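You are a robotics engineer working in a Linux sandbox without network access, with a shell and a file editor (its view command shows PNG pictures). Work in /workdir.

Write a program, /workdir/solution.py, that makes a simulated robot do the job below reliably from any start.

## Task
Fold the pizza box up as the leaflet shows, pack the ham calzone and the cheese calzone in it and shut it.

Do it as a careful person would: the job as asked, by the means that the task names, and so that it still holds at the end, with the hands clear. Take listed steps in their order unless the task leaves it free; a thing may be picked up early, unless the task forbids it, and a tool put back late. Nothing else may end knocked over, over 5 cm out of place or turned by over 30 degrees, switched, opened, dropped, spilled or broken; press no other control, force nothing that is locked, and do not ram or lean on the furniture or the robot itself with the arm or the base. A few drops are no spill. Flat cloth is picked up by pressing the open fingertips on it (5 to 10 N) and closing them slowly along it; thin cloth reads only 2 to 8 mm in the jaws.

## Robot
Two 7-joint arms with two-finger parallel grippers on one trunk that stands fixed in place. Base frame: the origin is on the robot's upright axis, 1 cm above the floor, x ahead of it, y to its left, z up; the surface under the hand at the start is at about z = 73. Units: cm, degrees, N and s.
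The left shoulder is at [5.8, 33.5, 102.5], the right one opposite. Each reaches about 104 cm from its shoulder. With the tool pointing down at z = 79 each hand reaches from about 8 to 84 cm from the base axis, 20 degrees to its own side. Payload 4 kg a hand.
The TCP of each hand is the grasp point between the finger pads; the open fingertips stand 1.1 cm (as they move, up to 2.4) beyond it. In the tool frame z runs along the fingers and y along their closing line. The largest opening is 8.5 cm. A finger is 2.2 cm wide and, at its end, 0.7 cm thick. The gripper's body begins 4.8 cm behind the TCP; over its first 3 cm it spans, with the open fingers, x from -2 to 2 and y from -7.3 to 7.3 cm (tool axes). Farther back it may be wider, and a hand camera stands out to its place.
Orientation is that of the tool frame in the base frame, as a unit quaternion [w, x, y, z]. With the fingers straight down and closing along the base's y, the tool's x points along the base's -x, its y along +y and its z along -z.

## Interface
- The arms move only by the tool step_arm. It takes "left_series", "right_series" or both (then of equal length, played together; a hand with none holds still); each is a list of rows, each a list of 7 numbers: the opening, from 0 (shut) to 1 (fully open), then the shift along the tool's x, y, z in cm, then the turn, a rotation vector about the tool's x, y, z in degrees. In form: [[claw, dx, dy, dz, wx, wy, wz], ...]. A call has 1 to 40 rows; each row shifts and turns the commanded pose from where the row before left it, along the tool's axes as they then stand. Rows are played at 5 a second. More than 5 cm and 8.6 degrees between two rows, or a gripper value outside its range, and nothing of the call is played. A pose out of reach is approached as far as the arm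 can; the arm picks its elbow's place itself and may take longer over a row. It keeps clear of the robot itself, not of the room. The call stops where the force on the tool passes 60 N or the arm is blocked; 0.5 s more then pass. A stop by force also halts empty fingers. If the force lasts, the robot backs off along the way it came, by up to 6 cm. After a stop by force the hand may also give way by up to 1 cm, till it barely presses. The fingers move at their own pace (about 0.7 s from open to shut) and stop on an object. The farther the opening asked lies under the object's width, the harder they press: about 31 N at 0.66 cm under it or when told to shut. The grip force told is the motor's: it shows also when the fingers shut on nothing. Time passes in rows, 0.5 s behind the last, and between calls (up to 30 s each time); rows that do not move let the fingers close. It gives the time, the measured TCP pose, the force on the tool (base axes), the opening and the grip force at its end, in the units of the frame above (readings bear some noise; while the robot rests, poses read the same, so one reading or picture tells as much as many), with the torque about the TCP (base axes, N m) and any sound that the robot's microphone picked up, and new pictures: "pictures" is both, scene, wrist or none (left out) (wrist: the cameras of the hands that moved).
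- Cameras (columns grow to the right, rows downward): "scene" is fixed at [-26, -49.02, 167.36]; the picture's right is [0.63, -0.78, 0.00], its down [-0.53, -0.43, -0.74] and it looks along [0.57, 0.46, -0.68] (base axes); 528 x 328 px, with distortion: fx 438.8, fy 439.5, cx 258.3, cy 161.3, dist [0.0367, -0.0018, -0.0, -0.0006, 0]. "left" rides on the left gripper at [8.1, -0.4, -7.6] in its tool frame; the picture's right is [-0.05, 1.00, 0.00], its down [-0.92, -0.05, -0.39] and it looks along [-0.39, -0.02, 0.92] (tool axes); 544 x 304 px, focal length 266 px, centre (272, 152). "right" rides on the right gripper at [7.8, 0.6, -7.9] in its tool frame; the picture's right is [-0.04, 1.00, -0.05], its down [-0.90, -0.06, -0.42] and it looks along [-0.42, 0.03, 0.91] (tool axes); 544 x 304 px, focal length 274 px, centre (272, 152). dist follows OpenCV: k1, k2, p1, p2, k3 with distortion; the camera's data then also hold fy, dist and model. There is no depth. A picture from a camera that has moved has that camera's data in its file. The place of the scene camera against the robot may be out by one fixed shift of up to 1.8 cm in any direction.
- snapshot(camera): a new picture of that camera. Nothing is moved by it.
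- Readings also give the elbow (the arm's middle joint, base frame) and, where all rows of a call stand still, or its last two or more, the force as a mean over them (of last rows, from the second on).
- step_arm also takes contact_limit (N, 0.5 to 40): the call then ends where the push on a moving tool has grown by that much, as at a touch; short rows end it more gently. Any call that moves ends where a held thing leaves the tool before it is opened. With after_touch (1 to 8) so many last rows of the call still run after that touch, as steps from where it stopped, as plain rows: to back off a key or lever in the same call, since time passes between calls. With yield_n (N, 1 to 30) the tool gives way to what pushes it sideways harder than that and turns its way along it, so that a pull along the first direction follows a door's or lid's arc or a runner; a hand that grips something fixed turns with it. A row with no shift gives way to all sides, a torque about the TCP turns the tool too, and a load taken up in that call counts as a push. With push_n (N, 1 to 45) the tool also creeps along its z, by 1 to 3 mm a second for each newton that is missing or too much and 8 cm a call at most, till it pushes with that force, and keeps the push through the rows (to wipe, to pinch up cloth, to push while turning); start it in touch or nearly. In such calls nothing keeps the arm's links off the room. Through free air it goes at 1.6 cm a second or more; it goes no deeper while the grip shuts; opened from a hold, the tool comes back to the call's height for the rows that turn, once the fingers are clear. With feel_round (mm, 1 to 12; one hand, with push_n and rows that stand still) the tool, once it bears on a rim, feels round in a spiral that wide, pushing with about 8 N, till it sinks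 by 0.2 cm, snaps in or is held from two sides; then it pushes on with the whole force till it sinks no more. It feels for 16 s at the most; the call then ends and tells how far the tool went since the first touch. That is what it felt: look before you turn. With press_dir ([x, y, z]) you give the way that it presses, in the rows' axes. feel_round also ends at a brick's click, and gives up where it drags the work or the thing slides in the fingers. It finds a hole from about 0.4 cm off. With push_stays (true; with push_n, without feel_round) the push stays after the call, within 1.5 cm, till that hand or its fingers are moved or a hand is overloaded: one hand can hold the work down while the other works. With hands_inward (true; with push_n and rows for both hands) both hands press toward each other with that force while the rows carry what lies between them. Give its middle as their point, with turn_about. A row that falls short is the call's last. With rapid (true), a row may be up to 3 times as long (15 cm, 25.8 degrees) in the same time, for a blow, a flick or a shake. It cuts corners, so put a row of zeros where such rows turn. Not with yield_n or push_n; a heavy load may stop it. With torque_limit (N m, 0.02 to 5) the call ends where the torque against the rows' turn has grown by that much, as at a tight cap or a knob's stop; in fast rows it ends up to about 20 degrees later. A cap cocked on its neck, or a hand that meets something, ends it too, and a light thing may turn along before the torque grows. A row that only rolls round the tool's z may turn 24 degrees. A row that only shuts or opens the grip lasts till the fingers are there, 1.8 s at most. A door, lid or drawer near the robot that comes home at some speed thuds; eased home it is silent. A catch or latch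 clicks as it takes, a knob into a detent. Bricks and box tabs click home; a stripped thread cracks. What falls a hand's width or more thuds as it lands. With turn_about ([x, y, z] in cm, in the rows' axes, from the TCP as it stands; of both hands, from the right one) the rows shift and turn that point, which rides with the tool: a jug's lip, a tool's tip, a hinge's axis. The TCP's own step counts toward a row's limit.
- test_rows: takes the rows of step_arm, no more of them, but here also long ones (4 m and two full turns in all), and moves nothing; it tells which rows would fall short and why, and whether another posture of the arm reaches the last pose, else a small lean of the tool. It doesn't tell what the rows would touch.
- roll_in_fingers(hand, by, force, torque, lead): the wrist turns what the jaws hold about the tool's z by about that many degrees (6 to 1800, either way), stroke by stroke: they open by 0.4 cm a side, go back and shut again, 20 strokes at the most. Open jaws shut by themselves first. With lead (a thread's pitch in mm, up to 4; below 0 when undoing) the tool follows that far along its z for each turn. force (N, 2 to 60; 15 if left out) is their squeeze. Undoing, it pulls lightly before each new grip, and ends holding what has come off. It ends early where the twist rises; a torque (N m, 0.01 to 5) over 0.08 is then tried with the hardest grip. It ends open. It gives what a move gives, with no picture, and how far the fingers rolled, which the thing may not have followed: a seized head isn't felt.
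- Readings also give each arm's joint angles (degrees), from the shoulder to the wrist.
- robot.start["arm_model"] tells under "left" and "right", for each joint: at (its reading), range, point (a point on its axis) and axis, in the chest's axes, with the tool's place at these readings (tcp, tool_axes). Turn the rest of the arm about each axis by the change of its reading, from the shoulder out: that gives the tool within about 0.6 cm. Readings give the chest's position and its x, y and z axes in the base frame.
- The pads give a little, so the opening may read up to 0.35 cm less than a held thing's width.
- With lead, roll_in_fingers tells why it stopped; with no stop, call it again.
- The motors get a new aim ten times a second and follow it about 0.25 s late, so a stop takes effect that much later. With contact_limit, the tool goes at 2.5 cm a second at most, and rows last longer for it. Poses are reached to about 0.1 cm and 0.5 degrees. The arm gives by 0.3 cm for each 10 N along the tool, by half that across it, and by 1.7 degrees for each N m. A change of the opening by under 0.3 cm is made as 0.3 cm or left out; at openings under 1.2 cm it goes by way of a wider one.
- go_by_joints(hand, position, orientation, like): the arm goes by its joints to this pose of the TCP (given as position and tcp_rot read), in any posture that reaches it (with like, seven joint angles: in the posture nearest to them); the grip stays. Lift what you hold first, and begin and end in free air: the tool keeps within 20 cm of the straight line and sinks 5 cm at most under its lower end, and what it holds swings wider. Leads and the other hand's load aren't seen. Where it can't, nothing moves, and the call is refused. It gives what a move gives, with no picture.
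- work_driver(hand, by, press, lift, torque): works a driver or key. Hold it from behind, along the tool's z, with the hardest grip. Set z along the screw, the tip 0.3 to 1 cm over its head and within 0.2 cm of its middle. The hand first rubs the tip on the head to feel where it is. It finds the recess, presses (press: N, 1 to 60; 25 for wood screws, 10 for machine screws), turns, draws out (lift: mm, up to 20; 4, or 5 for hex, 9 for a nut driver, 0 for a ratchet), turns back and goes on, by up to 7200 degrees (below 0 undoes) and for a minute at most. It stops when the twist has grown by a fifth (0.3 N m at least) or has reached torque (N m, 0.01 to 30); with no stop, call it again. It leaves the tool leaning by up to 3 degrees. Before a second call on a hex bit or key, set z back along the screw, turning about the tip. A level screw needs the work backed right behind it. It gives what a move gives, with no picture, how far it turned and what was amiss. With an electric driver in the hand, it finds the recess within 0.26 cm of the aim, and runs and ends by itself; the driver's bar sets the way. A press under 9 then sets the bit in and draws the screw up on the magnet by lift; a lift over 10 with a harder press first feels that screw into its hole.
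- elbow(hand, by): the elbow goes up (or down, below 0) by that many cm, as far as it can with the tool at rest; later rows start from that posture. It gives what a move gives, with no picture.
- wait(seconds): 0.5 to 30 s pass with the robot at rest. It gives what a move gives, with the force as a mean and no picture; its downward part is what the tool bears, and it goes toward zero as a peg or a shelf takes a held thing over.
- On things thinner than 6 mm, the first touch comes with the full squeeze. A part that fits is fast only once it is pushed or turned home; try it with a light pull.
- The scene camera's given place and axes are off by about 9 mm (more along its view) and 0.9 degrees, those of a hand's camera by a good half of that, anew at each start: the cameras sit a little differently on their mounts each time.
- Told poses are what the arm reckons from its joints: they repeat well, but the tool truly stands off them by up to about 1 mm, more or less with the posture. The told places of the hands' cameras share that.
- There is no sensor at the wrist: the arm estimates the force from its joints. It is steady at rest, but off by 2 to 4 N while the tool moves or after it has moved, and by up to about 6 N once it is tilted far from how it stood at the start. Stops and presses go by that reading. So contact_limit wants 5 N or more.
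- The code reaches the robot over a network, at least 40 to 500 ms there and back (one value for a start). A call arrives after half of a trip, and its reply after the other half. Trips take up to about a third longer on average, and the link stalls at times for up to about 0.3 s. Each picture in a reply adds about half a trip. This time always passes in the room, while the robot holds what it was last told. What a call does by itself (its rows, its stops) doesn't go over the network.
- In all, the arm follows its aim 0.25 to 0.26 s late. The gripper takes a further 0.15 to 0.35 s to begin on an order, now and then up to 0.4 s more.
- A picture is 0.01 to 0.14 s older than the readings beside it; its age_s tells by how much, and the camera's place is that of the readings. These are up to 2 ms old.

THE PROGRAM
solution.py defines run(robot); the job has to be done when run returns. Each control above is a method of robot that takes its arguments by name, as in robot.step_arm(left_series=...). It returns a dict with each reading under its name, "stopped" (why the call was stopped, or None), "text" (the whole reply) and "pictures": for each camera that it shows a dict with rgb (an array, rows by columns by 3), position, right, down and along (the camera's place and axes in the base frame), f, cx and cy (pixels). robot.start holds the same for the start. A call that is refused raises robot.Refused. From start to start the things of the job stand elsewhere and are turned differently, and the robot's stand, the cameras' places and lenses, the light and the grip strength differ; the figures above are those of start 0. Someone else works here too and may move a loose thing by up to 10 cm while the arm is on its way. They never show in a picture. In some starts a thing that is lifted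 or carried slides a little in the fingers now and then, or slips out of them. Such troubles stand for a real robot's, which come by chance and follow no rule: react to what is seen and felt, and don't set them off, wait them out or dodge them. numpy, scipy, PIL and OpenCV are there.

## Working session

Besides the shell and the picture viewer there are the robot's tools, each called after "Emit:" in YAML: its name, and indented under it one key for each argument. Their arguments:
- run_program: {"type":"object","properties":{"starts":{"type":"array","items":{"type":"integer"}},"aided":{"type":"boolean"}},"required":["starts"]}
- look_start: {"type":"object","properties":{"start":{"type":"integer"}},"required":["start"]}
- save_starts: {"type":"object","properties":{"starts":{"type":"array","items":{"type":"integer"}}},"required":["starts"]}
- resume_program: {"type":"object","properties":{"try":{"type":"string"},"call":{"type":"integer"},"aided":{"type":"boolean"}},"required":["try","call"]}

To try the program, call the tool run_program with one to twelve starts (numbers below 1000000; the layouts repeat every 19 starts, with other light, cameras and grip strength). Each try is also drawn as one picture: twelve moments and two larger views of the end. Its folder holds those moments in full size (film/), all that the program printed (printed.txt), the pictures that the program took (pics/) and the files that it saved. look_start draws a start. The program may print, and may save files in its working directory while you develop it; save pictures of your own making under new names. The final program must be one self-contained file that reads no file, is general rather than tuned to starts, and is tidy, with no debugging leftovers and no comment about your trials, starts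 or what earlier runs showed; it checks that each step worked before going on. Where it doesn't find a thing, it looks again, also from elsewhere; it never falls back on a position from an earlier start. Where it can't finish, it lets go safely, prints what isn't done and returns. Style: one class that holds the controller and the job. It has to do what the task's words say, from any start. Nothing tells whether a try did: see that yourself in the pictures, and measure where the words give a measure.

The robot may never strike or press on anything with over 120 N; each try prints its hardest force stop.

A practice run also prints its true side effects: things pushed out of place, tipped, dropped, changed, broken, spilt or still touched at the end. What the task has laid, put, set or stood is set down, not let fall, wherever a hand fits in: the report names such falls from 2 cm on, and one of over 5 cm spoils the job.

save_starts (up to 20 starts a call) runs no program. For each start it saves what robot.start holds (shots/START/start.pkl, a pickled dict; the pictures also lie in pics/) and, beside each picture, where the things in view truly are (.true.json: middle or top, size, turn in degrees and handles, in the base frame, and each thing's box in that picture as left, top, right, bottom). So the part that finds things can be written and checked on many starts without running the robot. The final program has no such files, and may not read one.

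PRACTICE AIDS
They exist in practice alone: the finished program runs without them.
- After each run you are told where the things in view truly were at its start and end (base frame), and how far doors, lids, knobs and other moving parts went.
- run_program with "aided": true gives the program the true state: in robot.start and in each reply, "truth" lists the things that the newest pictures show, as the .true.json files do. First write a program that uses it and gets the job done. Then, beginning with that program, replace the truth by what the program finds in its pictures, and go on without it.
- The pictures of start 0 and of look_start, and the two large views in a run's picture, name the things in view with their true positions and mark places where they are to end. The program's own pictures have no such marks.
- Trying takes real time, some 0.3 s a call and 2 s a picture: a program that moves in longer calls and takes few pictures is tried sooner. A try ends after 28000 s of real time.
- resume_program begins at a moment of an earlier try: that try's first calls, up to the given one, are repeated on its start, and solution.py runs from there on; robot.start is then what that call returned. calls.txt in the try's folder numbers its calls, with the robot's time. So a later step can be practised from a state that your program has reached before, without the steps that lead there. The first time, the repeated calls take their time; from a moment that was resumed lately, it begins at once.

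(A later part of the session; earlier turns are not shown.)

Emit:
run_program:
  starts: [0,1,2,4,5,7,9,10,11,12,13,15]
  aided: true

```text
start 0: the program ran to its end; ended at 57 s after 20 calls; force stops 0; side effects: none; picture: runs/050_start0/film.png
truly, at the start (base frame, cm): pizza box middle [42.9, 13.3, 73.2], turned -129.0 degrees; ham calzone middle [43.5, -13.1, 75.2], turned 135.0 degrees; pizza box inside top [43.0, 13.2, 73.3], turned -129.0 degrees; cheese calzone middle [32.9, -13.6, 75.2], turned 67.0 degrees; pizza box left side middle [49.1, 20.9, 73.2], turned to 0.0 degrees (shut 90.0, open 0.0); pizza box right lid wing middle [52.3, -5.8, 73.2], turned to 0.0 degrees (shut 90.0, open 0.0); baking board middle [38.5, -12.9, 73.5], turned -96.0 degrees; pizza box left back ear middle [56.6, 14.7, 73.2], turned to 0.0 degrees (shut 90.0, open 0.0); pizza box left front ear middle [41.3, 27.3, 73.2], turned to -0.0 degrees (shut 90.0, open 0.0); pizza box back wall middle [50.5, 7.1, 73.2], turned to -0.0 degrees (shut 90.0, open 0.0); pizza box front wall middle [35.2, 19.5, 73.2], turned to -0.0 degrees (shut 90.0, open 0.0); pizza box right back ear middle [44.2, -0.4, 73.2], turned to 0.0 degrees (shut 90.0, open 0.0); pizza box lid flap middle [64.5, -4.3, 73.2], turned to 0.0 degrees (shut 90.0, open 0.0); pizza box wall top middle [33.3, 21.1, 73.2], turned to 0.0 degrees (shut 90.0, open 0.0); pizza box lid middle [57.7, 1.2, 73.2], turned to 0.0 degrees (shut 90.0, open 0.0); pizza box left lid wing middle [63.5, 7.9, 73.2], turned to 0.0 degrees (shut 90.0, open 0.0)
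truly, at the end (base frame, cm): pizza box middle [42.9, 13.3, 73.2], turned -129.0 degrees; ham calzone middle [43.5, -13.1, 75.2], turned 135.0 degrees; pizza box inside top [43.0, 13.2, 73.3], turned -129.0 degrees; cheese calzone middle [32.9, -13.6, 75.2], turned 67.0 degrees; pizza box right front ear middle [28.9, 12.1, 73.2], turned to -0.0 degrees (shut 90.0, open 0.0); pizza box right side middle [36.7, 5.7, 73.2], turned to 0.0 degrees (shut 90.0, open 0.0); baking board middle [38.5, -12.9, 73.5], turned -96.0 degrees; pizza box front wall middle [35.2, 19.5, 73.2], turned to -0.0 degrees (shut 90.0, open 0.0); pizza box wall top middle [33.3, 21.1, 73.2], turned to 0.0 degrees (shut 90.0, open 0.0); pizza box inner wall middle [31.4, 22.7, 73.2], turned to 0.0 degrees (shut 90.0, open 0.0); pizza box right lid wing middle [52.3, -5.8, 73.2], turned to 0.0 degrees (shut 90.0, open 0.0); pizza box right back ear middle [44.2, -0.4, 73.2], turned to 0.0 degrees (shut 90.0, open 0.0); pizza box back wall middle [50.5, 7.1, 73.2], turned to -0.0 degrees (shut 90.0, open 0.0); pizza box left front ear middle [41.3, 27.3, 73.2], turned to -0.0 degrees (shut 90.0, open 0.0); pizza box left side middle [49.1, 20.9, 73.2], turned to 0.0 degrees (shut 90.0, open 0.0); pizza box lid middle [57.7, 1.2, 73.2], turned to 0.0 degrees (shut 90.0, open 0.0)
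truly, parts that move: pizza box left side turns from 90 (shut) to 0 (open) degrees: 0 at the start, 0 to 0 on the way, 0 at the end; pizza box right lid wing turns from 90 (shut) to 0 (open) degrees: 0 at the start, 0 to 0 on the way, 0 at the end; pizza box left back ear turns from 90 (shut) to 0 (open) degrees: 0 at the start, 0 to 0 on the way, 0 at the end; pizza box left front ear turns from 90 (shut) to 0 (open) degrees: -0 at the start, -0 to -0 on the way, -0 at the end; pizza box back wall turns from 90 (shut) to 0 (open) degrees: -0 at the start, -0 to -0 on the way, -0 at the end; pizza box front wall turns from 90 (shut) to 0 (open) degrees: -0 at the start, -0 to -0 on the way, -0 at the end; pizza box right back ear turns from 90 (shut) to 0 (open) degrees: 0 at the start, 0 to 0 on the way, 0 at the end; pizza box lid flap turns from 90 (shut) to 0 (open) degrees: 0 at the start, 0 to 0 on the way, 0 at the end

start 1: the program ran to its end; ended at 36 s after 17 calls; force stops 0; side effects: none; picture: runs/050_start1/film.png
truly, at the start (base frame, cm): pizza box middle [63.3, 31.0, 73.4], turned -72.0 degrees; ham calzone middle [56.0, 1.9, 75.5], turned -35.0 degrees; pizza box inside top [63.4, 31.1, 73.5], turned -72.0 degrees; cheese calzone middle [64.3, 7.3, 75.5], turned 64.0 degrees; pizza box left side middle [60.3, 40.4, 73.4], turned to 0.0 degrees (shut 90.0, open 0.0); pizza box left front ear middle [50.7, 37.3, 73.4], turned to -0.0 degrees (shut 90.0, open 0.0); pizza box left back ear middle [69.6, 43.3, 73.4], turned to 0.0 degrees (shut 90.0, open 0.0); pizza box front wall middle [53.9, 28.0, 73.4], turned to -0.0 degrees (shut 90.0, open 0.0); pizza box wall top middle [51.5, 27.3, 73.4], turned to 0.0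 degrees (shut 90.0, open 0.0); pizza box inner wall middle [49.2, 26.6, 73.4], turned to 0.0 degrees (shut 90.0, open 0.0); pizza box back wall middle [72.6, 34.0, 73.4], turned to -0.0 degrees (shut 90.0, open 0.0); pizza box left lid wing middle [79.1, 45.3, 73.4], turned to 0.0 degrees (shut 90.0, open 0.0); pizza box right side middle [66.2, 21.6, 73.4], turned to 0.0 degrees (shut 90.0, open 0.0); pizza box right front ear middle [56.7, 18.6, 73.4], turned to -0.0 degrees (shut 90.0, open 0.0); pizza box lid middle [81.5, 36.8, 73.4], turned to 0.0 degrees (shut 90.0, open 0.0)
truly, at the end (base frame, cm): pizza box middle [63.3, 31.0, 73.4], turned -72.0 degrees; ham calzone middle [56.0, 1.9, 75.5], turned -35.0 degrees; pizza box inside top [63.4, 31.1, 73.5], turned -72.0 degrees; cheese calzone middle [64.3, 7.3, 75.5], turned 64.0 degrees; baking board middle [61.3, 4.3, 73.8], turned -79.0 degrees; pizza box right front ear middle [56.7, 18.6, 73.4], turned to -0.0 degrees (shut 90.0, open 0.0); pizza box right side middle [66.2, 21.6, 73.4], turned to 0.0 degrees (shut 90.0, open 0.0); pizza box wall top middle [51.5, 27.3, 73.4], turned to 0.0 degrees (shut 90.0, open 0.0); pizza box inner wall middle [49.2, 26.6, 73.4], turned to 0.0 degrees (shut 90.0, open 0.0); pizza box front wall middle [53.9, 28.0, 73.4], turned to -0.0 degrees (shut 90.0, open 0.0); pizza box right back ear middle [75.5, 24.6, 73.4], turned to 0.0 degrees (shut 90.0, open 0.0); pizza box left front ear middle [50.7, 37.3, 73.4], turned to -0.0 degrees (shut 90.0, open 0.0); pizza box back wall middle [72.6, 34.0, 73.4], turned to -0.0 degrees (shut 90.0, open 0.0); pizza box left side middle [60.3, 40.4, 73.4], turned to 0.0 degrees (shut 90.0, open 0.0); pizza box right lid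 wing middle [84.4, 28.4, 73.4], turned to 0.0 degrees (shut 90.0, open 0.0)
truly, parts that move: pizza box left side turns from 90 (shut) to 0 (open) degrees: 0 at the start, 0 to 0 on the way, 0 at the end; pizza box left front ear turns from 90 (shut) to 0 (open) degrees: -0 at the start, -0 to -0 on the way, -0 at the end; pizza box left back ear turns from 90 (shut) to 0 (open) degrees: 0 at the start, 0 to 0 on the way, 0 at the end; pizza box front wall turns from 90 (shut) to 0 (open) degrees: -0 at the start, -0 to -0 on the way, -0 at the end; pizza box wall top turns from 90 (shut) to 0 (open) degrees: 0 at the start, 0 to 0 on the way, 0 at the end; pizza box inner wall turns from 90 (shut) to 0 (open) degrees: 0 at the start, 0 to 0 on the way, 0 at the end; pizza box back wall turns from 90 (shut) to 0 (open) degrees: -0 at the start, -0 to -0 on the way, -0 at the end; pizza box left lid wing turns from 90 (shut) to 0 (open) degrees: 0 at the start, 0 to 0 on the way, 0 at the end

start 2: the program ran to its end; ended at 51 s after 18 calls; force stops 0; side effects: none; picture: runs/050_start2/film.png
truly, at the start (base frame, cm): pizza box middle [58.3, 17.5, 74.7], turned -109.0 degrees; ham calzone middle [48.3, -8.0, 76.8], turned -142.0 degrees; pizza box inside top [58.4, 17.5, 74.8], turned -109.0 degrees; cheese calzone middle [58.7, -5.4, 76.8], turned -125.0 degrees; pizza box front wall middle [49.0, 20.7, 74.7], turned to -0.0 degrees (shut 90.0, open 0.0); pizza box wall top middle [46.6, 21.5, 74.7], turned to -0.0 degrees (shut 90.0, open 0.0); pizza box inner wall middle [44.3, 22.3, 74.7], turned to -0.0 degrees (shut 90.0, open 0.0); pizza box left front ear middle [52.0, 30.1, 74.7], turned to -0.0 degrees (shut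 90.0, open 0.0); baking board middle [54.5, -6.0, 75.0], turned 84.0 degrees; pizza box right front ear middle [45.6, 11.5, 74.7], turned to -0.0 degrees (shut 90.0, open 0.0); pizza box left side middle [61.5, 26.8, 74.7], turned to 0.0 degrees (shut 90.0, open 0.0); pizza box right side middle [55.1, 8.3, 74.7], turned to 0.0 degrees (shut 90.0, open 0.0); pizza box back wall middle [67.6, 14.4, 74.7], turned to -0.0 degrees (shut 90.0, open 0.0); pizza box left back ear middle [70.7, 23.6, 74.7], turned to 0.0 degrees (shut 90.0, open 0.0); pizza box right back ear middle [64.3, 5.1, 74.7], turned to 0.0 degrees (shut 90.0, open 0.0); pizza box right lid wing middle [73.8, 2.9, 74.7], turned to 0.0 degrees (shut 90.0, open 0.0)
truly, at the end (base frame, cm): pizza box middle [58.3, 17.5, 74.7], turned -109.0 degrees; ham calzone middle [48.3, -8.0, 76.8], turned -142.0 degrees; pizza box inside top [58.4, 17.5, 74.8], turned -109.0 degrees; cheese calzone middle [58.7, -5.4, 76.8], turned -125.0 degrees; pizza box back wall middle [67.6, 14.4, 74.7], turned to -0.0 degrees (shut 90.0, open 0.0); pizza box left side middle [61.5, 26.8, 74.7], turned to 0.0 degrees (shut 90.0, open 0.0); pizza box left back ear middle [70.7, 23.6, 74.7], turned to 0.0 degrees (shut 90.0, open 0.0); pizza box right side middle [55.1, 8.3, 74.7], turned to 0.0 degrees (shut 90.0, open 0.0); pizza box right back ear middle [64.3, 5.1, 74.7], turned to 0.0 degrees (shut 90.0, open 0.0); pizza box front wall middle [49.0, 20.7, 74.7], turned to -0.0 degrees (shut 90.0, open 0.0); pizza box lid middle [76.4, 11.3, 74.7], turned to 0.0 degrees (shut 90.0, open 0.0); pizza box wall top middle [46.6, 21.5, 74.7], turned to -0.0 degrees (shut 90.0, open 0.0); pizza box left front ear middle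 [52.0, 30.1, 74.7], turned to -0.0 degrees (shut 90.0, open 0.0); pizza box right front ear middle [45.6, 11.5, 74.7], turned to -0.0 degrees (shut 90.0, open 0.0); pizza box left lid wing middle [79.5, 19.6, 74.7], turned to 0.0 degrees (shut 90.0, open 0.0); pizza box right lid wing middle [73.8, 2.9, 74.7], turned to 0.0 degrees (shut 90.0, open 0.0)
truly, parts that move: pizza box front wall turns from 90 (shut) to 0 (open) degrees: -0 at the start, -0 to -0 on the way, -0 at the end; pizza box wall top turns from 90 (shut) to 0 (open) degrees: -0 at the start, -0 to -0 on the way, -0 at the end; pizza box inner wall turns from 90 (shut) to 0 (open) degrees: -0 at the start, -0 to -0 on the way, -0 at the end; pizza box left front ear turns from 90 (shut) to 0 (open) degrees: -0 at the start, -0 to -0 on the way, -0 at the end; pizza box right front ear turns from 90 (shut) to 0 (open) degrees: -0 at the start, -0 to -0 on the way, -0 at the end; pizza box left side turns from 90 (shut) to 0 (open) degrees: 0 at the start, 0 to 0 on the way, 0 at the end; pizza box right side turns from 90 (shut) to 0 (open) degrees: 0 at the start, 0 to 0 on the way, 0 at the end; pizza box back wall turns from 90 (shut) to 0 (open) degrees: -0 at the start, -0 to -0 on the way, -0 at the end

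start 4: the program ran to its end; ended at 48 s after 17 calls; force stops 0; side effects: none; picture: runs/050_start4/film.png
truly, at the start (base frame, cm): pizza box middle [68.7, 12.4, 74.7], turned 25.0 degrees; ham calzone middle [62.6, -11.3, 76.9], turned 115.0 degrees; pizza box inside top [68.7, 12.6, 74.9], turned 25.0 degrees; cheese calzone middle [70.9, -16.0, 76.9], turned 75.0 degrees; pizza box left lid wing middle [52.6, 26.3, 74.7], turned to 0.0 degrees (shut 90.0, open 0.0); pizza box left back ear middle [55.7, 17.2, 74.7], turned to 0.0 degrees (shut 90.0, open 0.0); pizza box lid middle [60.7, 29.8, 74.7], turned to -0.0 degrees (shut 90.0, open 0.0); pizza box lid flap middle [57.0, 37.8, 74.7], turned to 0.0 degrees (shut 90.0, open 0.0); pizza box back wall middle [64.6, 21.3, 74.7], turned to -0.0 degrees (shut 90.0, open 0.0); pizza box left side middle [59.8, 8.3, 74.7], turned to 0.0 degrees (shut 90.0, open 0.0); pizza box right lid wing middle [68.6, 33.7, 74.7], turned to 0.0 degrees (shut 90.0, open 0.0); pizza box right back ear middle [73.5, 25.4, 74.7], turned to 0.0 degrees (shut 90.0, open 0.0); baking board middle [67.6, -14.4, 75.1], turned 79.0 degrees; pizza box left front ear middle [64.0, -0.8, 74.7], turned to -0.0 degrees (shut 90.0, open 0.0); pizza box right side middle [77.6, 16.5, 74.7], turned to -0.0 degrees (shut 90.0, open 0.0); pizza box front wall middle [72.8, 3.5, 74.7], turned to -0.0 degrees (shut 90.0, open 0.0)
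truly, at the end (base frame, cm): pizza box middle [68.7, 12.4, 74.7], turned 25.0 degrees; ham calzone middle [62.6, -11.3, 76.9], turned 115.0 degrees; pizza box inside top [68.7, 12.6, 74.9], turned 25.0 degrees; cheese calzone middle [70.9, -16.0, 76.9], turned 75.0 degrees; pizza box left front ear middle [64.0, -0.8, 74.7], turned to -0.0 degrees (shut 90.0, open 0.0); baking board middle [67.6, -14.4, 75.1], turned 79.0 degrees; pizza box inner wall middle [74.9, -1.0, 74.7], turned to 0.0 degrees (shut 90.0, open 0.0); pizza box wall top middle [73.9, 1.2, 74.7], turned to -0.0 degrees (shut 90.0, open 0.0); pizza box left side middle [59.8, 8.3, 74.7], turned to 0.0 degrees (shut 90.0, open 0.0); pizza box front wall middle [72.8, 3.5, 74.7], turned to -0.0 degrees (shut 90.0, open 0.0); pizza box left back ear middle [55.7, 17.2, 74.7], turned to 0.0 degrees (shut 90.0, open 0.0); pizza box right front ear middle [81.8, 7.4, 74.7], turned to -0.0 degrees (shut 90.0, open 0.0); pizza box back wall middle [64.6, 21.3, 74.7], turned to -0.0 degrees (shut 90.0, open 0.0); pizza box right side middle [77.6, 16.5, 74.7], turned to -0.0 degrees (shut 90.0, open 0.0); pizza box left lid wing middle [52.6, 26.3, 74.7], turned to 0.0 degrees (shut 90.0, open 0.0); pizza box right back ear middle [73.5, 25.4, 74.7], turned to 0.0 degrees (shut 90.0, open 0.0)
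truly, parts that move: pizza box left lid wing turns from 90 (shut) to 0 (open) degrees: 0 at the start, 0 to 0 on the way, 0 at the end; pizza box left back ear turns from 90 (shut) to 0 (open) degrees: 0 at the start, 0 to 0 on the way, 0 at the end; pizza box lid turns from 90 (shut) to 0 (open) degrees: -0 at the start, -0 to -0 on the way, -0 at the end; pizza box lid flap turns from 90 (shut) to 0 (open) degrees: 0 at the start, 0 to 0 on the way, 0 at the end; pizza box back wall turns from 90 (shut) to 0 (open) degrees: -0 at the start, -0 to -0 on the way, -0 at the end; pizza box left side turns from 90 (shut) to 0 (open) degrees: 0 at the start, 0 to 0 on the way, 0 at the end; pizza box right lid wing turns from 90 (shut) to 0 (open) degrees: 0 at the start, 0 to 0 on the way, 0 at the end; pizza box right back ear turns from 90 (shut) to 0 (open) degrees: 0 at the start, 0 to 0 on the way, 0 at the end

start 5: the program ran to its end; ended at 48 s after 17 calls; force stops 0; side effects: none; picture: runs/050_start5/film.png
truly, at the start (base frame, cm): pizza box middle [57.9, 16.2, 74.8], turned 1.0 degrees; ham calzone middle [57.4, -10.8, 76.9], turned 21.0 degrees; pizza box inside top [57.9, 16.4, 75.0], turned 1.0 degrees; cheese calzone middle [68.7, -9.7, 76.9], turned 48.0 degrees; pizza box left side middle [48.0, 16.0, 74.8], turned to 0.0 degrees (shut 90.0, open 0.0); pizza box left back ear middle [47.9, 25.8, 74.8], turned to 0.0 degrees (shut 90.0, open 0.0); pizza box left front ear middle [48.3, 6.0, 74.8], turned to -0.0 degrees (shut 90.0, open 0.0); pizza box left lid wing middle [48.6, 35.5, 74.8], turned to 0.0 degrees (shut 90.0, open 0.0); pizza box back wall middle [57.6, 26.1, 74.8], turned to -0.0 degrees (shut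 90.0, open 0.0); pizza box front wall middle [58.1, 6.4, 74.8], turned to -0.0 degrees (shut 90.0, open 0.0); pizza box lid middle [57.4, 35.4, 74.8], turned to 0.0 degrees (shut 90.0, open 0.0); pizza box wall top middle [58.1, 3.9, 74.8], turned to 0.0 degrees (shut 90.0, open 0.0); pizza box inner wall middle [58.2, 1.5, 74.8], turned to 0.0 degrees (shut 90.0, open 0.0); pizza box right side middle [67.7, 16.5, 74.8], turned to 0.0 degrees (shut 90.0, open 0.0); pizza box right back ear middle [67.4, 26.2, 74.8], turned to 0.0 degrees (shut 90.0, open 0.0); pizza box lid flap middle [57.3, 44.2, 74.8], turned to 0.0 degrees (shut 90.0, open 0.0)
truly, at the end (base frame, cm): pizza box middle [57.9, 16.2, 74.8], turned 1.0 degrees; ham calzone middle [57.4, -10.8, 76.9], turned 21.0 degrees; pizza box inside top [57.9, 16.4, 75.0], turned 1.0 degrees; cheese calzone middle [68.7, -9.7, 76.9], turned 48.0 degrees; pizza box inner wall middle [58.2, 1.5, 74.8], turned to 0.0 degrees (shut 90.0, open 0.0); pizza box wall top middle [58.1, 3.9, 74.8], turned to 0.0 degrees (shut 90.0, open 0.0); pizza box front wall middle [58.1, 6.4, 74.8], turned to -0.0 degrees (shut 90.0, open 0.0); baking board middle [63.3, -11.8, 75.2], turned -88.0 degrees; pizza box right front ear middle [67.9, 6.4, 74.8], turned to -0.0 degrees (shut 90.0, open 0.0); pizza box left front ear middle [48.3, 6.0, 74.8], turned to -0.0 degrees (shut 90.0, open 0.0); pizza box right side middle [67.7, 16.5, 74.8], turned to 0.0 degrees (shut 90.0, open 0.0); pizza box left side middle [48.0, 16.0, 74.8], turned to 0.0 degrees (shut 90.0, open 0.0); pizza box back wall middle [57.6, 26.1, 74.8], turned to -0.0 degrees (shut 90.0, open 0.0); pizza box right back ear middle [67.4, 26.2, 74.8], turned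 to 0.0 degrees (shut 90.0, open 0.0); pizza box left back ear middle [47.9, 25.8, 74.8], turned to 0.0 degrees (shut 90.0, open 0.0); box leaflet middle [99.6, -2.7, 87.9], turned -85.0 degrees
truly, parts that move: pizza box left side turns from 90 (shut) to 0 (open) degrees: 0 at the start, 0 to 0 on the way, 0 at the end; pizza box left back ear turns from 90 (shut) to 0 (open) degrees: 0 at the start, 0 to 0 on the way, 0 at the end; pizza box left front ear turns from 90 (shut) to 0 (open) degrees: -0 at the start, -0 to -0 on the way, -0 at the end; pizza box left lid wing turns from 90 (shut) to 0 (open) degrees: 0 at the start, 0 to 0 on the way, 0 at the end; pizza box back wall turns from 90 (shut) to 0 (open) degrees: -0 at the start, -0 to -0 on the way, -0 at the end; pizza box front wall turns from 90 (shut) to 0 (open) degrees: -0 at the start, -0 to -0 on the way, -0 at the end; pizza box lid turns from 90 (shut) to 0 (open) degrees: 0 at the start, 0 to 0 on the way, 0 at the end; pizza box wall top turns from 90 (shut) to 0 (open) degrees: 0 at the start, 0 to 0 on the way, 0 at the end

start 7: the program ran to its end; ended at 46 s after 19 calls; force stops 0; side effects: none; picture: runs/050_start7/film.png
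truly, at the start (base frame, cm): pizza box middle [39.6, 21.5, 73.2], turned 8.0 degrees; ham calzone middle [32.0, -9.4, 75.3], turned 131.0 degrees; pizza box inside top [39.5, 21.7, 73.4], turned 8.0 degrees; cheese calzone middle [38.2, -5.9, 75.3], turned -63.0 degrees; pizza box right lid wing middle [45.7, 41.9, 73.2], turned to 0.0 degrees (shut 90.0, open 0.0); pizza box right back ear middle [47.9, 32.5, 73.2], turned to 0.0 degrees (shut 90.0, open 0.0); pizza box lid middle [36.9, 40.4, 73.2], turned to 0.0 degrees (shut 90.0, open 0.0); pizza box back wall middle [38.2, 31.2, 73.2], turned to -0.0 degrees (shut 90.0, open 0.0); pizza box right side middle [49.3, 22.8, 73.2], turned to 0.0 degrees (shut 90.0, open 0.0); baking board middle [35.6, -6.9, 73.5], turned -93.0 degrees; pizza box lid flap middle [35.7, 49.2, 73.2], turned to 0.0 degrees (shut 90.0, open 0.0); pizza box inner wall middle [41.6, 6.9, 73.2], turned to 0.0 degrees (shut 90.0, open 0.0); pizza box wall top middle [41.3, 9.3, 73.2], turned to 0.0 degrees (shut 90.0, open 0.0); box leaflet middle [74.4, 22.2, 86.3], turned -96.0 degrees; pizza box left front ear middle [31.2, 10.2, 73.2], turned to -0.0 degrees (shut 90.0, open 0.0); pizza box front wall middle [40.9, 11.8, 73.2], turned to -0.0 degrees (shut 90.0, open 0.0)
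truly, at the end (base frame, cm): pizza box middle [39.6, 21.5, 73.2], turned 8.0 degrees; ham calzone middle [32.0, -9.4, 75.3], turned 131.0 degrees; pizza box inside top [39.5, 21.7, 73.4], turned 8.0 degrees; cheese calzone middle [38.2, -5.9, 75.3], turned -63.0 degrees; pizza box wall top middle [41.3, 9.3, 73.2], turned to 0.0 degrees (shut 90.0, open 0.0); pizza box inner wall middle [41.6, 6.9, 73.2], turned to 0.0 degrees (shut 90.0, open 0.0); pizza box front wall middle [40.9, 11.8, 73.2], turned to -0.0 degrees (shut 90.0, open 0.0); pizza box right front ear middle [50.6, 12.9, 73.2], turned to -0.0 degrees (shut 90.0, open 0.0); baking board middle [35.6, -6.9, 73.5], turned -93.0 degrees; pizza box right side middle [49.3, 22.8, 73.2], turned to 0.0 degrees (shut 90.0, open 0.0); pizza box left front ear middle [31.2, 10.2, 73.2], turned to -0.0 degrees (shut 90.0, open 0.0); pizza box left side middle [29.8, 20.2, 73.2], turned to 0.0 degrees (shut 90.0, open 0.0); pizza box back wall middle [38.2, 31.2, 73.2], turned to -0.0 degrees (shut 90.0, open 0.0); pizza box right back ear middle [47.9, 32.5, 73.2], turned to 0.0 degrees (shut 90.0, open 0.0); box leaflet middle [74.4, 22.2, 86.3], turned -96.0 degrees; pizza box left back ear middle [28.5, 29.8, 73.2], turned to 0.0 degrees (shut 90.0, open 0.0)
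truly, parts that move: pizza box right lid wing turns from 90 (shut) to 0 (open) degrees: 0 at the start, 0 to 0 on the way, 0 at the end; pizza box right back ear turns from 90 (shut) to 0 (open) degrees: 0 at the start, 0 to 0 on the way, 0 at the end; pizza box lid turns from 90 (shut) to 0 (open) degrees: 0 at the start, 0 to 0 on the way, 0 at the end; pizza box back wall turns from 90 (shut) to 0 (open) degrees: -0 at the start, -0 to -0 on the way, -0 at the end; pizza box right side turns from 90 (shut) to 0 (open) degrees: 0 at the start, 0 to 0 on the way, 0 at the end; pizza box lid flap turns from 90 (shut) to 0 (open) degrees: 0 at the start, 0 to 0 on the way, 0 at the end; pizza box inner wall turns from 90 (shut) to 0 (open) degrees: 0 at the start, 0 to 0 on the way, 0 at the end; pizza box wall top turns from 90 (shut) to 0 (open) degrees: 0 at the start, 0 to 0 on the way, 0 at the end

start 9: the program ran to its end; ended at 53 s after 18 calls; force stops 0; side effects: none; picture: runs/050_start9/film.png
truly, at the start (base frame, cm): pizza box middle [60.4, 13.9, 73.3], turned 9.0 degrees; ham calzone middle [70.4, -17.6, 75.4], turned -117.0 degrees; pizza box inside top [60.4, 14.1, 73.5], turned 9.0 degrees; cheese calzone middle [60.5, -12.7, 75.4], turned 69.0 degrees; pizza box left back ear middle [49.2, 22.1, 73.3], turned to 0.0 degrees (shut 90.0, open 0.0); pizza box left side middle [50.7, 12.4, 73.3], turned to 0.0 degrees (shut 90.0, open 0.0); pizza box left lid wing middle [48.7, 31.8, 73.3], turned to 0.0 degrees (shut 90.0, open 0.0); pizza box back wall middle [58.9, 23.7, 73.3], turned to -0.0 degrees (shut 90.0, open 0.0); pizza box left front ear middle [52.2, 2.5, 73.3], turned to -0.0 degrees (shut 90.0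, open 0.0); pizza box lid middle [57.5, 32.8, 73.3], turned to 0.0 degrees (shut 90.0, open 0.0); pizza box front wall middle [61.9, 4.2, 73.3], turned to -0.0 degrees (shut 90.0, open 0.0); pizza box wall top middle [62.3, 1.8, 73.3], turned to 0.0 degrees (shut 90.0, open 0.0); pizza box inner wall middle [62.6, -0.7, 73.3], turned to 0.0 degrees (shut 90.0, open 0.0); pizza box right back ear middle [68.6, 25.1, 73.3], turned to 0.0 degrees (shut 90.0, open 0.0); pizza box right side middle [70.1, 15.4, 73.3], turned to 0.0 degrees (shut 90.0, open 0.0); pizza box lid flap middle [56.1, 41.6, 73.3], turned to 0.0 degrees (shut 90.0, open 0.0)
truly, at the end (base frame, cm): pizza box middle [60.4, 13.9, 73.3], turned 9.0 degrees; ham calzone middle [70.4, -17.6, 75.4], turned -117.0 degrees; pizza box inside top [60.4, 14.1, 73.5], turned 9.0 degrees; cheese calzone middle [60.5, -12.7, 75.4], turned 69.0 degrees; baking board middle [65.1, -15.7, 73.7], turned -96.0 degrees; pizza box inner wall middle [62.6, -0.7, 73.3], turned to 0.0 degrees (shut 90.0, open 0.0); pizza box wall top middle [62.3, 1.8, 73.3], turned to 0.0 degrees (shut 90.0, open 0.0); pizza box front wall middle [61.9, 4.2, 73.3], turned to -0.0 degrees (shut 90.0, open 0.0); pizza box left front ear middle [52.2, 2.5, 73.3], turned to -0.0 degrees (shut 90.0, open 0.0); pizza box right front ear middle [71.6, 5.5, 73.3], turned to -0.0 degrees (shut 90.0, open 0.0); pizza box left side middle [50.7, 12.4, 73.3], turned to 0.0 degrees (shut 90.0, open 0.0); pizza box right side middle [70.1, 15.4, 73.3], turned to 0.0 degrees (shut 90.0, open 0.0); pizza box back wall middle [58.9, 23.7, 73.3], turned to -0.0 degrees (shut 90.0, open 0.0); pizza box left back ear middle [49.2, 22.1, 73.3], turned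 to 0.0 degrees (shut 90.0, open 0.0); pizza box right back ear middle [68.6, 25.1, 73.3], turned to 0.0 degrees (shut 90.0, open 0.0); casserole lid middle [97.2, -44.2, 106.8], turned -95.0 degrees
truly, parts that move: pizza box left back ear turns from 90 (shut) to 0 (open) degrees: 0 at the start, 0 to 0 on the way, 0 at the end; pizza box left side turns from 90 (shut) to 0 (open) degrees: 0 at the start, 0 to 0 on the way, 0 at the end; pizza box left lid wing turns from 90 (shut) to 0 (open) degrees: 0 at the start, 0 to 0 on the way, 0 at the end; pizza box back wall turns from 90 (shut) to 0 (open) degrees: -0 at the start, -0 to -0 on the way, -0 at the end; pizza box left front ear turns from 90 (shut) to 0 (open) degrees: -0 at the start, -0 to -0 on the way, -0 at the end; pizza box lid turns from 90 (shut) to 0 (open) degrees: 0 at the start, 0 to 0 on the way, 0 at the end; pizza box front wall turns from 90 (shut) to 0 (open) degrees: -0 at the start, -0 to -0 on the way, -0 at the end; pizza box wall top turns from 90 (shut) to 0 (open) degrees: 0 at the start, 0 to 0 on the way, 0 at the end

start 10: the program ran to its end; ended at 49 s after 17 calls; force stops 0; side effects: none; picture: runs/050_start10/film.png
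truly, at the start (base frame, cm): pizza box middle [50.1, 11.2, 73.7], turned -59.0 degrees; ham calzone middle [65.9, -8.0, 75.9], turned -34.0 degrees; pizza box inside top [50.3, 11.3, 73.8], turned -59.0 degrees; cheese calzone middle [74.9, -9.8, 75.9], turned 115.0 degrees; pizza box left back ear middle [53.4, 24.7, 73.7], turned to 0.0 degrees (shut 90.0, open 0.0); pizza box left side middle [45.0, 19.6, 73.7], turned to 0.0 degrees (shut 90.0, open 0.0); pizza box back wall middle [58.5, 16.3, 73.7], turned to -0.0 degrees (shut 90.0, open 0.0); pizza box left lid wing middle [62.2, 28.8, 73.7], turned to 0.0 degrees (shut 90.0, open 0.0); pizza box left front ear middle [36.5, 14.4, 73.7], turned to -0.0 degrees (shut 90.0, open 0.0); pizza box lid middle [66.5, 21.1, 73.7], turned to 0.0 degrees (shut 90.0, open 0.0); pizza box front wall middle [41.7, 6.1, 73.7], turned to -0.0 degrees (shut 90.0, open 0.0); pizza box wall top middle [39.6, 4.8, 73.7], turned to -0.0 degrees (shut 90.0, open 0.0); pizza box right back ear middle [63.5, 7.9, 73.7], turned to 0.0 degrees (shut 90.0, open 0.0); pizza box right side middle [55.2, 2.8, 73.7], turned to 0.0 degrees (shut 90.0, open 0.0); pizza box right front ear middle [46.6, -2.4, 73.7], turned to -0.0 degrees (shut 90.0, open 0.0); pizza box inner wall middle [37.5, 3.6, 73.7], turned to -0.0 degrees (shut 90.0, open 0.0)
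truly, at the end (base frame, cm): pizza box middle [50.1, 11.2, 73.7], turned -59.0 degrees; ham calzone middle [65.9, -8.0, 75.9], turned -34.0 degrees; pizza box inside top [50.3, 11.3, 73.8], turned -59.0 degrees; cheese calzone middle [74.9, -9.8, 75.9], turned 115.0 degrees; baking board middle [70.3, -9.8, 74.1], turned -98.0 degrees; pizza box right side middle [55.2, 2.8, 73.7], turned to 0.0 degrees (shut 90.0, open 0.0); pizza box right back ear middle [63.5, 7.9, 73.7], turned to 0.0 degrees (shut 90.0, open 0.0); pizza box right front ear middle [46.6, -2.4, 73.7], turned to -0.0 degrees (shut 90.0, open 0.0); pizza box right lid wing middle [71.3, 13.7, 73.7], turned to 0.0 degrees (shut 90.0, open 0.0); pizza box back wall middle [58.5, 16.3, 73.7], turned to -0.0 degrees (shut 90.0, open 0.0); pizza box front wall middle [41.7, 6.1, 73.7], turned to -0.0 degrees (shut 90.0, open 0.0); pizza box lid middle [66.5, 21.1, 73.7], turned to 0.0 degrees (shut 90.0, open 0.0); pizza box wall top middle [39.6, 4.8, 73.7], turned to -0.0 degrees (shut 90.0, open 0.0); pizza box inner wall middle [37.5, 3.6, 73.7], turned to -0.0 degrees (shut 90.0, open 0.0); pizza box left side middle [45.0, 19.6, 73.7], turned to 0.0 degrees (shut 90.0, open 0.0); pizza box left back ear middle [53.4, 24.7, 73.7], turned to 0.0 degrees (shut 90.0, open 0.0)
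truly, parts that move: pizza box left back ear turns from 90 (shut) to 0 (open) degrees: 0 at the start, 0 to 0 on the way, 0 at the end; pizza box left side turns from 90 (shut) to 0 (open) degrees: 0 at the start, 0 to 0 on the way, 0 at the end; pizza box back wall turns from 90 (shut) to 0 (open) degrees: -0 at the start, -0 to -0 on the way, -0 at the end; pizza box left lid wing turns from 90 (shut) to 0 (open) degrees: 0 at the start, 0 to 0 on the way, 0 at the end; pizza box left front ear turns from 90 (shut) to 0 (open) degrees: -0 at the start, -0 to -0 on the way, -0 at the end; pizza box lid turns from 90 (shut) to 0 (open) degrees: 0 at the start, 0 to 0 on the way, 0 at the end; pizza box front wall turns from 90 (shut) to 0 (open) degrees: -0 at the start, -0 to -0 on the way, -0 at the end; pizza box wall top turns from 90 (shut) to 0 (open) degrees: -0 at the start, -0 to -0 on the way, -0 at the end

start 11: the program ran to its end; ended at 40 s after 16 calls; force stops 0; side effects: none; picture: runs/050_start11/film.png
truly, at the start (base frame, cm): pizza box middle [55.8, 26.3, 73.3], turned -97.0 degrees; ham calzone middle [54.7, 5.8, 75.4], turned -32.0 degrees; pizza box inside top [56.0, 26.3, 73.5], turned -97.0 degrees; cheese calzone middle [62.5, 2.2, 75.4], turned -91.0 degrees; pizza box left front ear middle [47.0, 37.2, 73.3], turned to -0.0 degrees (shut 90.0, open 0.0); pizza box left side middle [57.0, 36.1, 73.3], turned to 0.0 degrees (shut 90.0, open 0.0); pizza box front wall middle [46.1, 27.5, 73.3], turned to -0.0 degrees (shut 90.0, open 0.0); pizza box wall top middle [43.6, 27.8, 73.3], turned to -0.0 degrees (shut 90.0, open 0.0); pizza box inner wall middle [41.2, 28.1, 73.3], turned to -0.0 degrees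 (shut 90.0, open 0.0); pizza box left back ear middle [66.7, 34.9, 73.3], turned to 0.0 degrees (shut 90.0, open 0.0); pizza box right front ear middle [44.7, 17.8, 73.3], turned to -0.0 degrees (shut 90.0, open 0.0); pizza box back wall middle [65.6, 25.2, 73.3], turned to -0.0 degrees (shut 90.0, open 0.0); pizza box right side middle [54.7, 16.6, 73.3], turned to 0.0 degrees (shut 90.0, open 0.0); baking board middle [57.7, 4.9, 73.7], turned 88.0 degrees; pizza box left lid wing middle [76.2, 32.8, 73.3], turned to 0.0 degrees (shut 90.0, open 0.0); pizza box right back ear middle [64.4, 15.4, 73.3], turned to 0.0 degrees (shut 90.0, open 0.0)
truly, at the end (base frame, cm): pizza box middle [55.8, 26.3, 73.3], turned -97.0 degrees; ham calzone middle [54.7, 5.8, 75.4], turned -32.0 degrees; pizza box inside top [56.0, 26.3, 73.5], turned -97.0 degrees; cheese calzone middle [62.5, 2.2, 75.4], turned -91.0 degrees; pizza box front wall middle [46.1, 27.5, 73.3], turned to -0.0 degrees (shut 90.0, open 0.0); pizza box right side middle [54.7, 16.6, 73.3], turned to 0.0 degrees (shut 90.0, open 0.0); pizza box wall top middle [43.6, 27.8, 73.3], turned to -0.0 degrees (shut 90.0, open 0.0); pizza box left side middle [57.0, 36.1, 73.3], turned to 0.0 degrees (shut 90.0, open 0.0); pizza box back wall middle [65.6, 25.2, 73.3], turned to -0.0 degrees (shut 90.0, open 0.0); pizza box right front ear middle [44.7, 17.8, 73.3], turned to -0.0 degrees (shut 90.0, open 0.0); pizza box inner wall middle [41.2, 28.1, 73.3], turned to -0.0 degrees (shut 90.0, open 0.0); baking board middle [57.7, 4.9, 73.7], turned 88.0 degrees; pizza box left front ear middle [47.0, 37.2, 73.3], turned to -0.0 degrees (shut 90.0, open 0.0); pizza box right back ear middle [64.4, 15.4, 73.3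], turned to 0.0 degrees (shut 90.0, open 0.0); pizza box left back ear middle [66.7, 34.9, 73.3], turned to 0.0 degrees (shut 90.0, open 0.0); pizza box lid middle [74.8, 24.1, 73.3], turned to 0.0 degrees (shut 90.0, open 0.0)
truly, parts that move: pizza box left front ear turns from 90 (shut) to 0 (open) degrees: -0 at the start, -0 to -0 on the way, -0 at the end; pizza box left side turns from 90 (shut) to 0 (open) degrees: 0 at the start, 0 to 0 on the way, 0 at the end; pizza box front wall turns from 90 (shut) to 0 (open) degrees: -0 at the start, -0 to -0 on the way, -0 at the end; pizza box wall top turns from 90 (shut) to 0 (open) degrees: -0 at the start, -0 to -0 on the way, -0 at the end; pizza box inner wall turns from 90 (shut) to 0 (open) degrees: -0 at the start, -0 to -0 on the way, -0 at the end; pizza box left back ear turns from 90 (shut) to 0 (open) degrees: 0 at the start, 0 to 0 on the way, 0 at the end; pizza box right front ear turns from 90 (shut) to 0 (open) degrees: -0 at the start, -0 to -0 on the way, -0 at the end; pizza box back wall turns from 90 (shut) to 0 (open) degrees: -0 at the start, -0 to -0 on the way, -0 at the end

start 12: the program ran to its end; ended at 55 s after 18 calls; force stops 0; side effects: none; picture: runs/050_start12/film.png
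truly, at the start (base frame, cm): pizza box middle [54.7, 13.1, 75.1], turned -98.0 degrees; ham calzone middle [65.6, -7.0, 77.2], turned 45.0 degrees; pizza box inside top [54.9, 13.1, 75.2], turned -98.0 degrees; cheese calzone middle [74.1, -13.3, 77.2], turned -152.0 degrees; pizza box left front ear middle [46.1, 24.2, 75.1], turned to -0.0 degrees (shut 90.0, open 0.0); pizza box left side middle [56.1, 22.8, 75.1], turned to 0.0 degrees (shut 90.0, open 0.0); pizza box front wall middle [45.0, 14.5, 75.1], turned to -0.0 degrees (shut 90.0, open 0.0); pizza box wall top middle [42.5, 14.8, 75.1], turned to -0.0 degrees (shut 90.0, open 0.0); pizza box inner wall middle [40.1, 15.1, 75.1], turned to -0.0 degrees (shut 90.0, open 0.0); pizza box left back ear middle [65.7, 21.5, 75.1], turned to 0.0 degrees (shut 90.0, open 0.0); pizza box right front ear middle [43.5, 4.8, 75.1], turned to -0.0 degrees (shut 90.0, open 0.0); pizza box back wall middle [64.5, 11.8, 75.1], turned to -0.0 degrees (shut 90.0, open 0.0); baking board middle [71.0, -10.7, 75.4], turned -113.0 degrees; pizza box right side middle [53.4, 3.4, 75.1], turned to 0.0 degrees (shut 90.0, open 0.0); pizza box right back ear middle [63.1, 2.1, 75.1], turned to 0.0 degrees (shut 90.0, open 0.0); pizza box left lid wing middle [75.2, 19.2, 75.1], turned to 0.0 degrees (shut 90.0, open 0.0)
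truly, at the end (base frame, cm): pizza box middle [54.7, 13.1, 75.1], turned -98.0 degrees; ham calzone middle [65.6, -7.0, 77.2], turned 45.0 degrees; pizza box inside top [54.9, 13.1, 75.2], turned -98.0 degrees; cheese calzone middle [74.1, -13.3, 77.2], turned -152.0 degrees; pizza box back wall middle [64.5, 11.8, 75.1], turned to -0.0 degrees (shut 90.0, open 0.0); pizza box right back ear middle [63.1, 2.1, 75.1], turned to 0.0 degrees (shut 90.0, open 0.0); pizza box right side middle [53.4, 3.4, 75.1], turned to 0.0 degrees (shut 90.0, open 0.0); pizza box lid middle [73.7, 10.5, 75.1], turned to 0.0 degrees (shut 90.0, open 0.0); baking board middle [71.0, -10.7, 75.4], turned -113.0 degrees; pizza box left back ear middle [65.7, 21.5, 75.1], turned to 0.0 degrees (shut 90.0, open 0.0); pizza box right lid wing middle [72.7, 1.7, 75.1], turned to 0.0 degrees (shut 90.0, open 0.0); pizza box left side middle [56.1, 22.8, 75.1], turned to 0.0 degrees (shut 90.0, open 0.0); pizza box left lid wing middle [75.2, 19.2, 75.1], turned to 0.0 degrees (shut 90.0, open 0.0); pizza box front wall middle [45.0, 14.5, 75.1], turned to -0.0 degrees (shut 90.0, open 0.0); pizza box right front ear middle [43.5, 4.8, 75.1], turned to -0.0 degrees (shut 90.0, open 0.0); pizza box wall top middle [42.5, 14.8, 75.1], turned to -0.0 degrees (shut 90.0, open 0.0)
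truly, parts that move: pizza box left front ear turns from 90 (shut) to 0 (open) degrees: -0 at the start, -0 to -0 on the way, -0 at the end; pizza box left side turns from 90 (shut) to 0 (open) degrees: 0 at the start, 0 to 0 on the way, 0 at the end; pizza box front wall turns from 90 (shut) to 0 (open) degrees: -0 at the start, -0 to -0 on the way, -0 at the end; pizza box wall top turns from 90 (shut) to 0 (open) degrees: -0 at the start, -0 to -0 on the way, -0 at the end; pizza box inner wall turns from 90 (shut) to 0 (open) degrees: -0 at the start, -0 to -0 on the way, -0 at the end; pizza box left back ear turns from 90 (shut) to 0 (open) degrees: 0 at the start, 0 to 0 on the way, 0 at the end; pizza box right front ear turns from 90 (shut) to 0 (open) degrees: -0 at the start, -0 to -0 on the way, -0 at the end; pizza box back wall turns from 90 (shut) to 0 (open) degrees: -0 at the start, -0 to -0 on the way, -0 at the end

start 13: the program ran to its end; ended at 51 s after 17 calls; force stops 0; side effects: none; picture: runs/050_start13/film.png
truly, at the start (base frame, cm): pizza box middle [56.8, 14.8, 73.4], turned -101.0 degrees; ham calzone middle [70.0, -11.2, 75.5], turned 156.0 degrees; pizza box inside top [56.9, 14.8, 73.6], turned -101.0 degrees; cheese calzone middle [81.3, -9.4, 75.5], turned -67.0 degrees; pizza box left front ear middle [48.9, 26.4, 73.4], turned to -0.0 degrees (shut 90.0, open 0.0); pizza box front wall middle [47.1, 16.7, 73.4], turned to -0.0 degrees (shut 90.0, open 0.0); pizza box wall top middle [44.7, 17.2, 73.4], turned to -0.0 degrees (shut 90.0, open 0.0); pizza box inner wall middle [42.3, 17.7, 73.4], turned to -0.0 degrees (shut 90.0, open 0.0); pizza box left side middle [58.7, 24.4, 73.4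], turned to 0.0 degrees (shut 90.0, open 0.0); pizza box right front ear middle [45.0, 7.2, 73.4], turned to -0.0 degrees (shut 90.0, open 0.0); pizza box left back ear middle [68.3, 22.5, 73.4], turned to 0.0 degrees (shut 90.0, open 0.0); pizza box right side middle [54.8, 5.2, 73.4], turned to 0.0 degrees (shut 90.0, open 0.0); pizza box back wall middle [66.4, 12.9, 73.4], turned to -0.0 degrees (shut 90.0, open 0.0); pizza box right back ear middle [64.4, 3.3, 73.4], turned to 0.0 degrees (shut 90.0, open 0.0); pizza box left lid wing middle [77.5, 19.6, 73.4], turned to 0.0 degrees (shut 90.0, open 0.0); baking board middle [75.4, -11.7, 73.8], turned 98.0 degrees
truly, at the end (base frame, cm): pizza box middle [56.8, 14.8, 73.4], turned -101.0 degrees; ham calzone middle [70.0, -11.2, 75.5], turned 156.0 degrees; pizza box inside top [56.9, 14.8, 73.6], turned -101.0 degrees; cheese calzone middle [81.3, -9.4, 75.5], turned -67.0 degrees; pizza box right side middle [54.8, 5.2, 73.4], turned to 0.0 degrees (shut 90.0, open 0.0); pizza box right front ear middle [45.0, 7.2, 73.4], turned to -0.0 degrees (shut 90.0, open 0.0); pizza box front wall middle [47.1, 16.7, 73.4], turned to -0.0 degrees (shut 90.0, open 0.0); baking board middle [75.4, -11.7, 73.8], turned 98.0 degrees; pizza box right back ear middle [64.4, 3.3, 73.4], turned to 0.0 degrees (shut 90.0, open 0.0); pizza box wall top middle [44.7, 17.2, 73.4], turned to -0.0 degrees (shut 90.0, open 0.0); pizza box back wall middle [66.4, 12.9, 73.4], turned to -0.0 degrees (shut 90.0, open 0.0); pizza box inner wall middle [42.3, 17.7, 73.4], turned to -0.0 degrees (shut 90.0, open 0.0); pizza box left side middle [58.7, 24.4, 73.4], turned to 0.0 degrees (shut 90.0, open 0.0); pizza box right lid wing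 middle [74.0, 2.3, 73.4], turned to 0.0 degrees (shut 90.0, open 0.0); pizza box left front ear middle [48.9, 26.4, 73.4], turned to -0.0 degrees (shut 90.0, open 0.0); pizza box left back ear middle [68.3, 22.5, 73.4], turned to 0.0 degrees (shut 90.0, open 0.0)
truly, parts that move: pizza box left front ear turns from 90 (shut) to 0 (open) degrees: -0 at the start, -0 to -0 on the way, -0 at the end; pizza box front wall turns from 90 (shut) to 0 (open) degrees: -0 at the start, -0 to -0 on the way, -0 at the end; pizza box wall top turns from 90 (shut) to 0 (open) degrees: -0 at the start, -0 to -0 on the way, -0 at the end; pizza box inner wall turns from 90 (shut) to 0 (open) degrees: -0 at the start, -0 to -0 on the way, -0 at the end; pizza box left side turns from 90 (shut) to 0 (open) degrees: 0 at the start, 0 to 0 on the way, 0 at the end; pizza box right front ear turns from 90 (shut) to 0 (open) degrees: -0 at the start, -0 to -0 on the way, -0 at the end; pizza box left back ear turns from 90 (shut) to 0 (open) degrees: 0 at the start, 0 to 0 on the way, 0 at the end; pizza box right side turns from 90 (shut) to 0 (open) degrees: 0 at the start, 0 to 0 on the way, 0 at the end

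start 15: the program ran to its end; ended at 47 s after 18 calls; force stops 0; side effects: none; picture: runs/050_start15/film.png
truly, at the start (base frame, cm): pizza box middle [61.4, 24.6, 73.4], turned -48.0 degrees; ham calzone middle [75.0, 2.5, 75.5], turned 154.0 degrees; pizza box inside top [61.5, 24.7, 73.5], turned -48.0 degrees; cheese calzone middle [82.5, 7.9, 75.5], turned -48.0 degrees; pizza box left side middle [54.9, 32.0, 73.4], turned to 0.0 degrees (shut 90.0, open 0.0); pizza box left back ear middle [62.2, 38.4, 73.4], turned to 0.0 degrees (shut 90.0, open 0.0); pizza box left front ear middle [47.4, 25.3, 73.4], turned to -0.0 degrees (shut 90.0, open 0.0); pizza box back wall middle [68.7, 31.1, 73.4], turned to -0.0 degrees (shut 90.0, open 0.0); pizza box left lid wing middle [70.0, 44.1, 73.4], turned to 0.0 degrees (shut 90.0, open 0.0); pizza box front wall middle [54.0, 18.1, 73.4], turned to -0.0 degrees (shut 90.0, open 0.0); pizza box wall top middle [52.2, 16.4, 73.4], turned to -0.0 degrees (shut 90.0, open 0.0); pizza box lid middle [75.7, 37.3, 73.4], turned to 0.0 degrees (shut 90.0, open 0.0); pizza box right front ear middle [60.4, 10.6, 73.4], turned to -0.0 degrees (shut 90.0, open 0.0); pizza box inner wall middle [50.3, 14.8, 73.4], turned to -0.0 degrees (shut 90.0, open 0.0); pizza box right side middle [67.9, 17.3, 73.4], turned to 0.0 degrees (shut 90.0, open 0.0); pizza box right back ear middle [75.2, 23.8, 73.4], turned to 0.0 degrees (shut 90.0, open 0.0)
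truly, at the end (base frame, cm): pizza box middle [61.4, 24.6, 73.4], turned -48.0 degrees; ham calzone middle [75.0, 2.5, 75.5], turned 154.0 degrees; pizza box inside top [61.5, 24.7, 73.5], turned -48.0 degrees; cheese calzone middle [82.5, 7.9, 75.5], turned -48.0 degrees; pizza box left back ear middle [62.2, 38.4, 73.4], turned to 0.0 degrees (shut 90.0, open 0.0); pizza box back wall middle [68.7, 31.1, 73.4], turned to -0.0 degrees (shut 90.0, open 0.0); pizza box left side middle [54.9, 32.0, 73.4], turned to 0.0 degrees (shut 90.0, open 0.0); pizza box left lid wing middle [70.0, 44.1, 73.4], turned to 0.0 degrees (shut 90.0, open 0.0); pizza box lid middle [75.7, 37.3, 73.4], turned to 0.0 degrees (shut 90.0, open 0.0); pizza box right back ear middle [75.2, 23.8, 73.4], turned to 0.0 degrees (shut 90.0, open 0.0); pizza box right side middle [67.9, 17.3, 73.4], turned to 0.0 degrees (shut 90.0, open 0.0); pizza box front wall middle [54.0, 18.1, 73.4], turned to -0.0 degrees (shut 90.0, open 0.0); pizza box wall top middle [52.2, 16.4, 73.4], turned to -0.0 degrees (shut 90.0, open 0.0); pizza box right lid wing middle [81.8, 30.9, 73.4], turned to 0.0 degrees (shut 90.0, open 0.0); pizza box inner wall middle [50.3, 14.8, 73.4], turned to -0.0 degrees (shut 90.0, open 0.0); pizza box right front ear middle [60.4, 10.6, 73.4], turned to -0.0 degrees (shut 90.0, open 0.0)
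truly, parts that move: pizza box left side turns from 90 (shut) to 0 (open) degrees: 0 at the start, 0 to 0 on the way, 0 at the end; pizza box left back ear turns from 90 (shut) to 0 (open) degrees: 0 at the start, 0 to 0 on the way, 0 at the end; pizza box left front ear turns from 90 (shut) to 0 (open) degrees: -0 at the start, -0 to -0 on the way, -0 at the end; pizza box back wall turns from 90 (shut) to 0 (open) degrees: -0 at the start, -0 to -0 on the way, -0 at the end; pizza box left lid wing turns from 90 (shut) to 0 (open) degrees: 0 at the start, 0 to 0 on the way, 0 at the end; pizza box front wall turns from 90 (shut) to 0 (open) degrees: -0 at the start, -0 to -0 on the way, -0 at the end; pizza box wall top turns from 90 (shut) to 0 (open) degrees: -0 at the start, -0 to -0 on the way, -0 at the end; pizza box lid turns from 90 (shut) to 0 (open) degrees: 0 at the start, 0 to 0 on the way, 0 at the end
```

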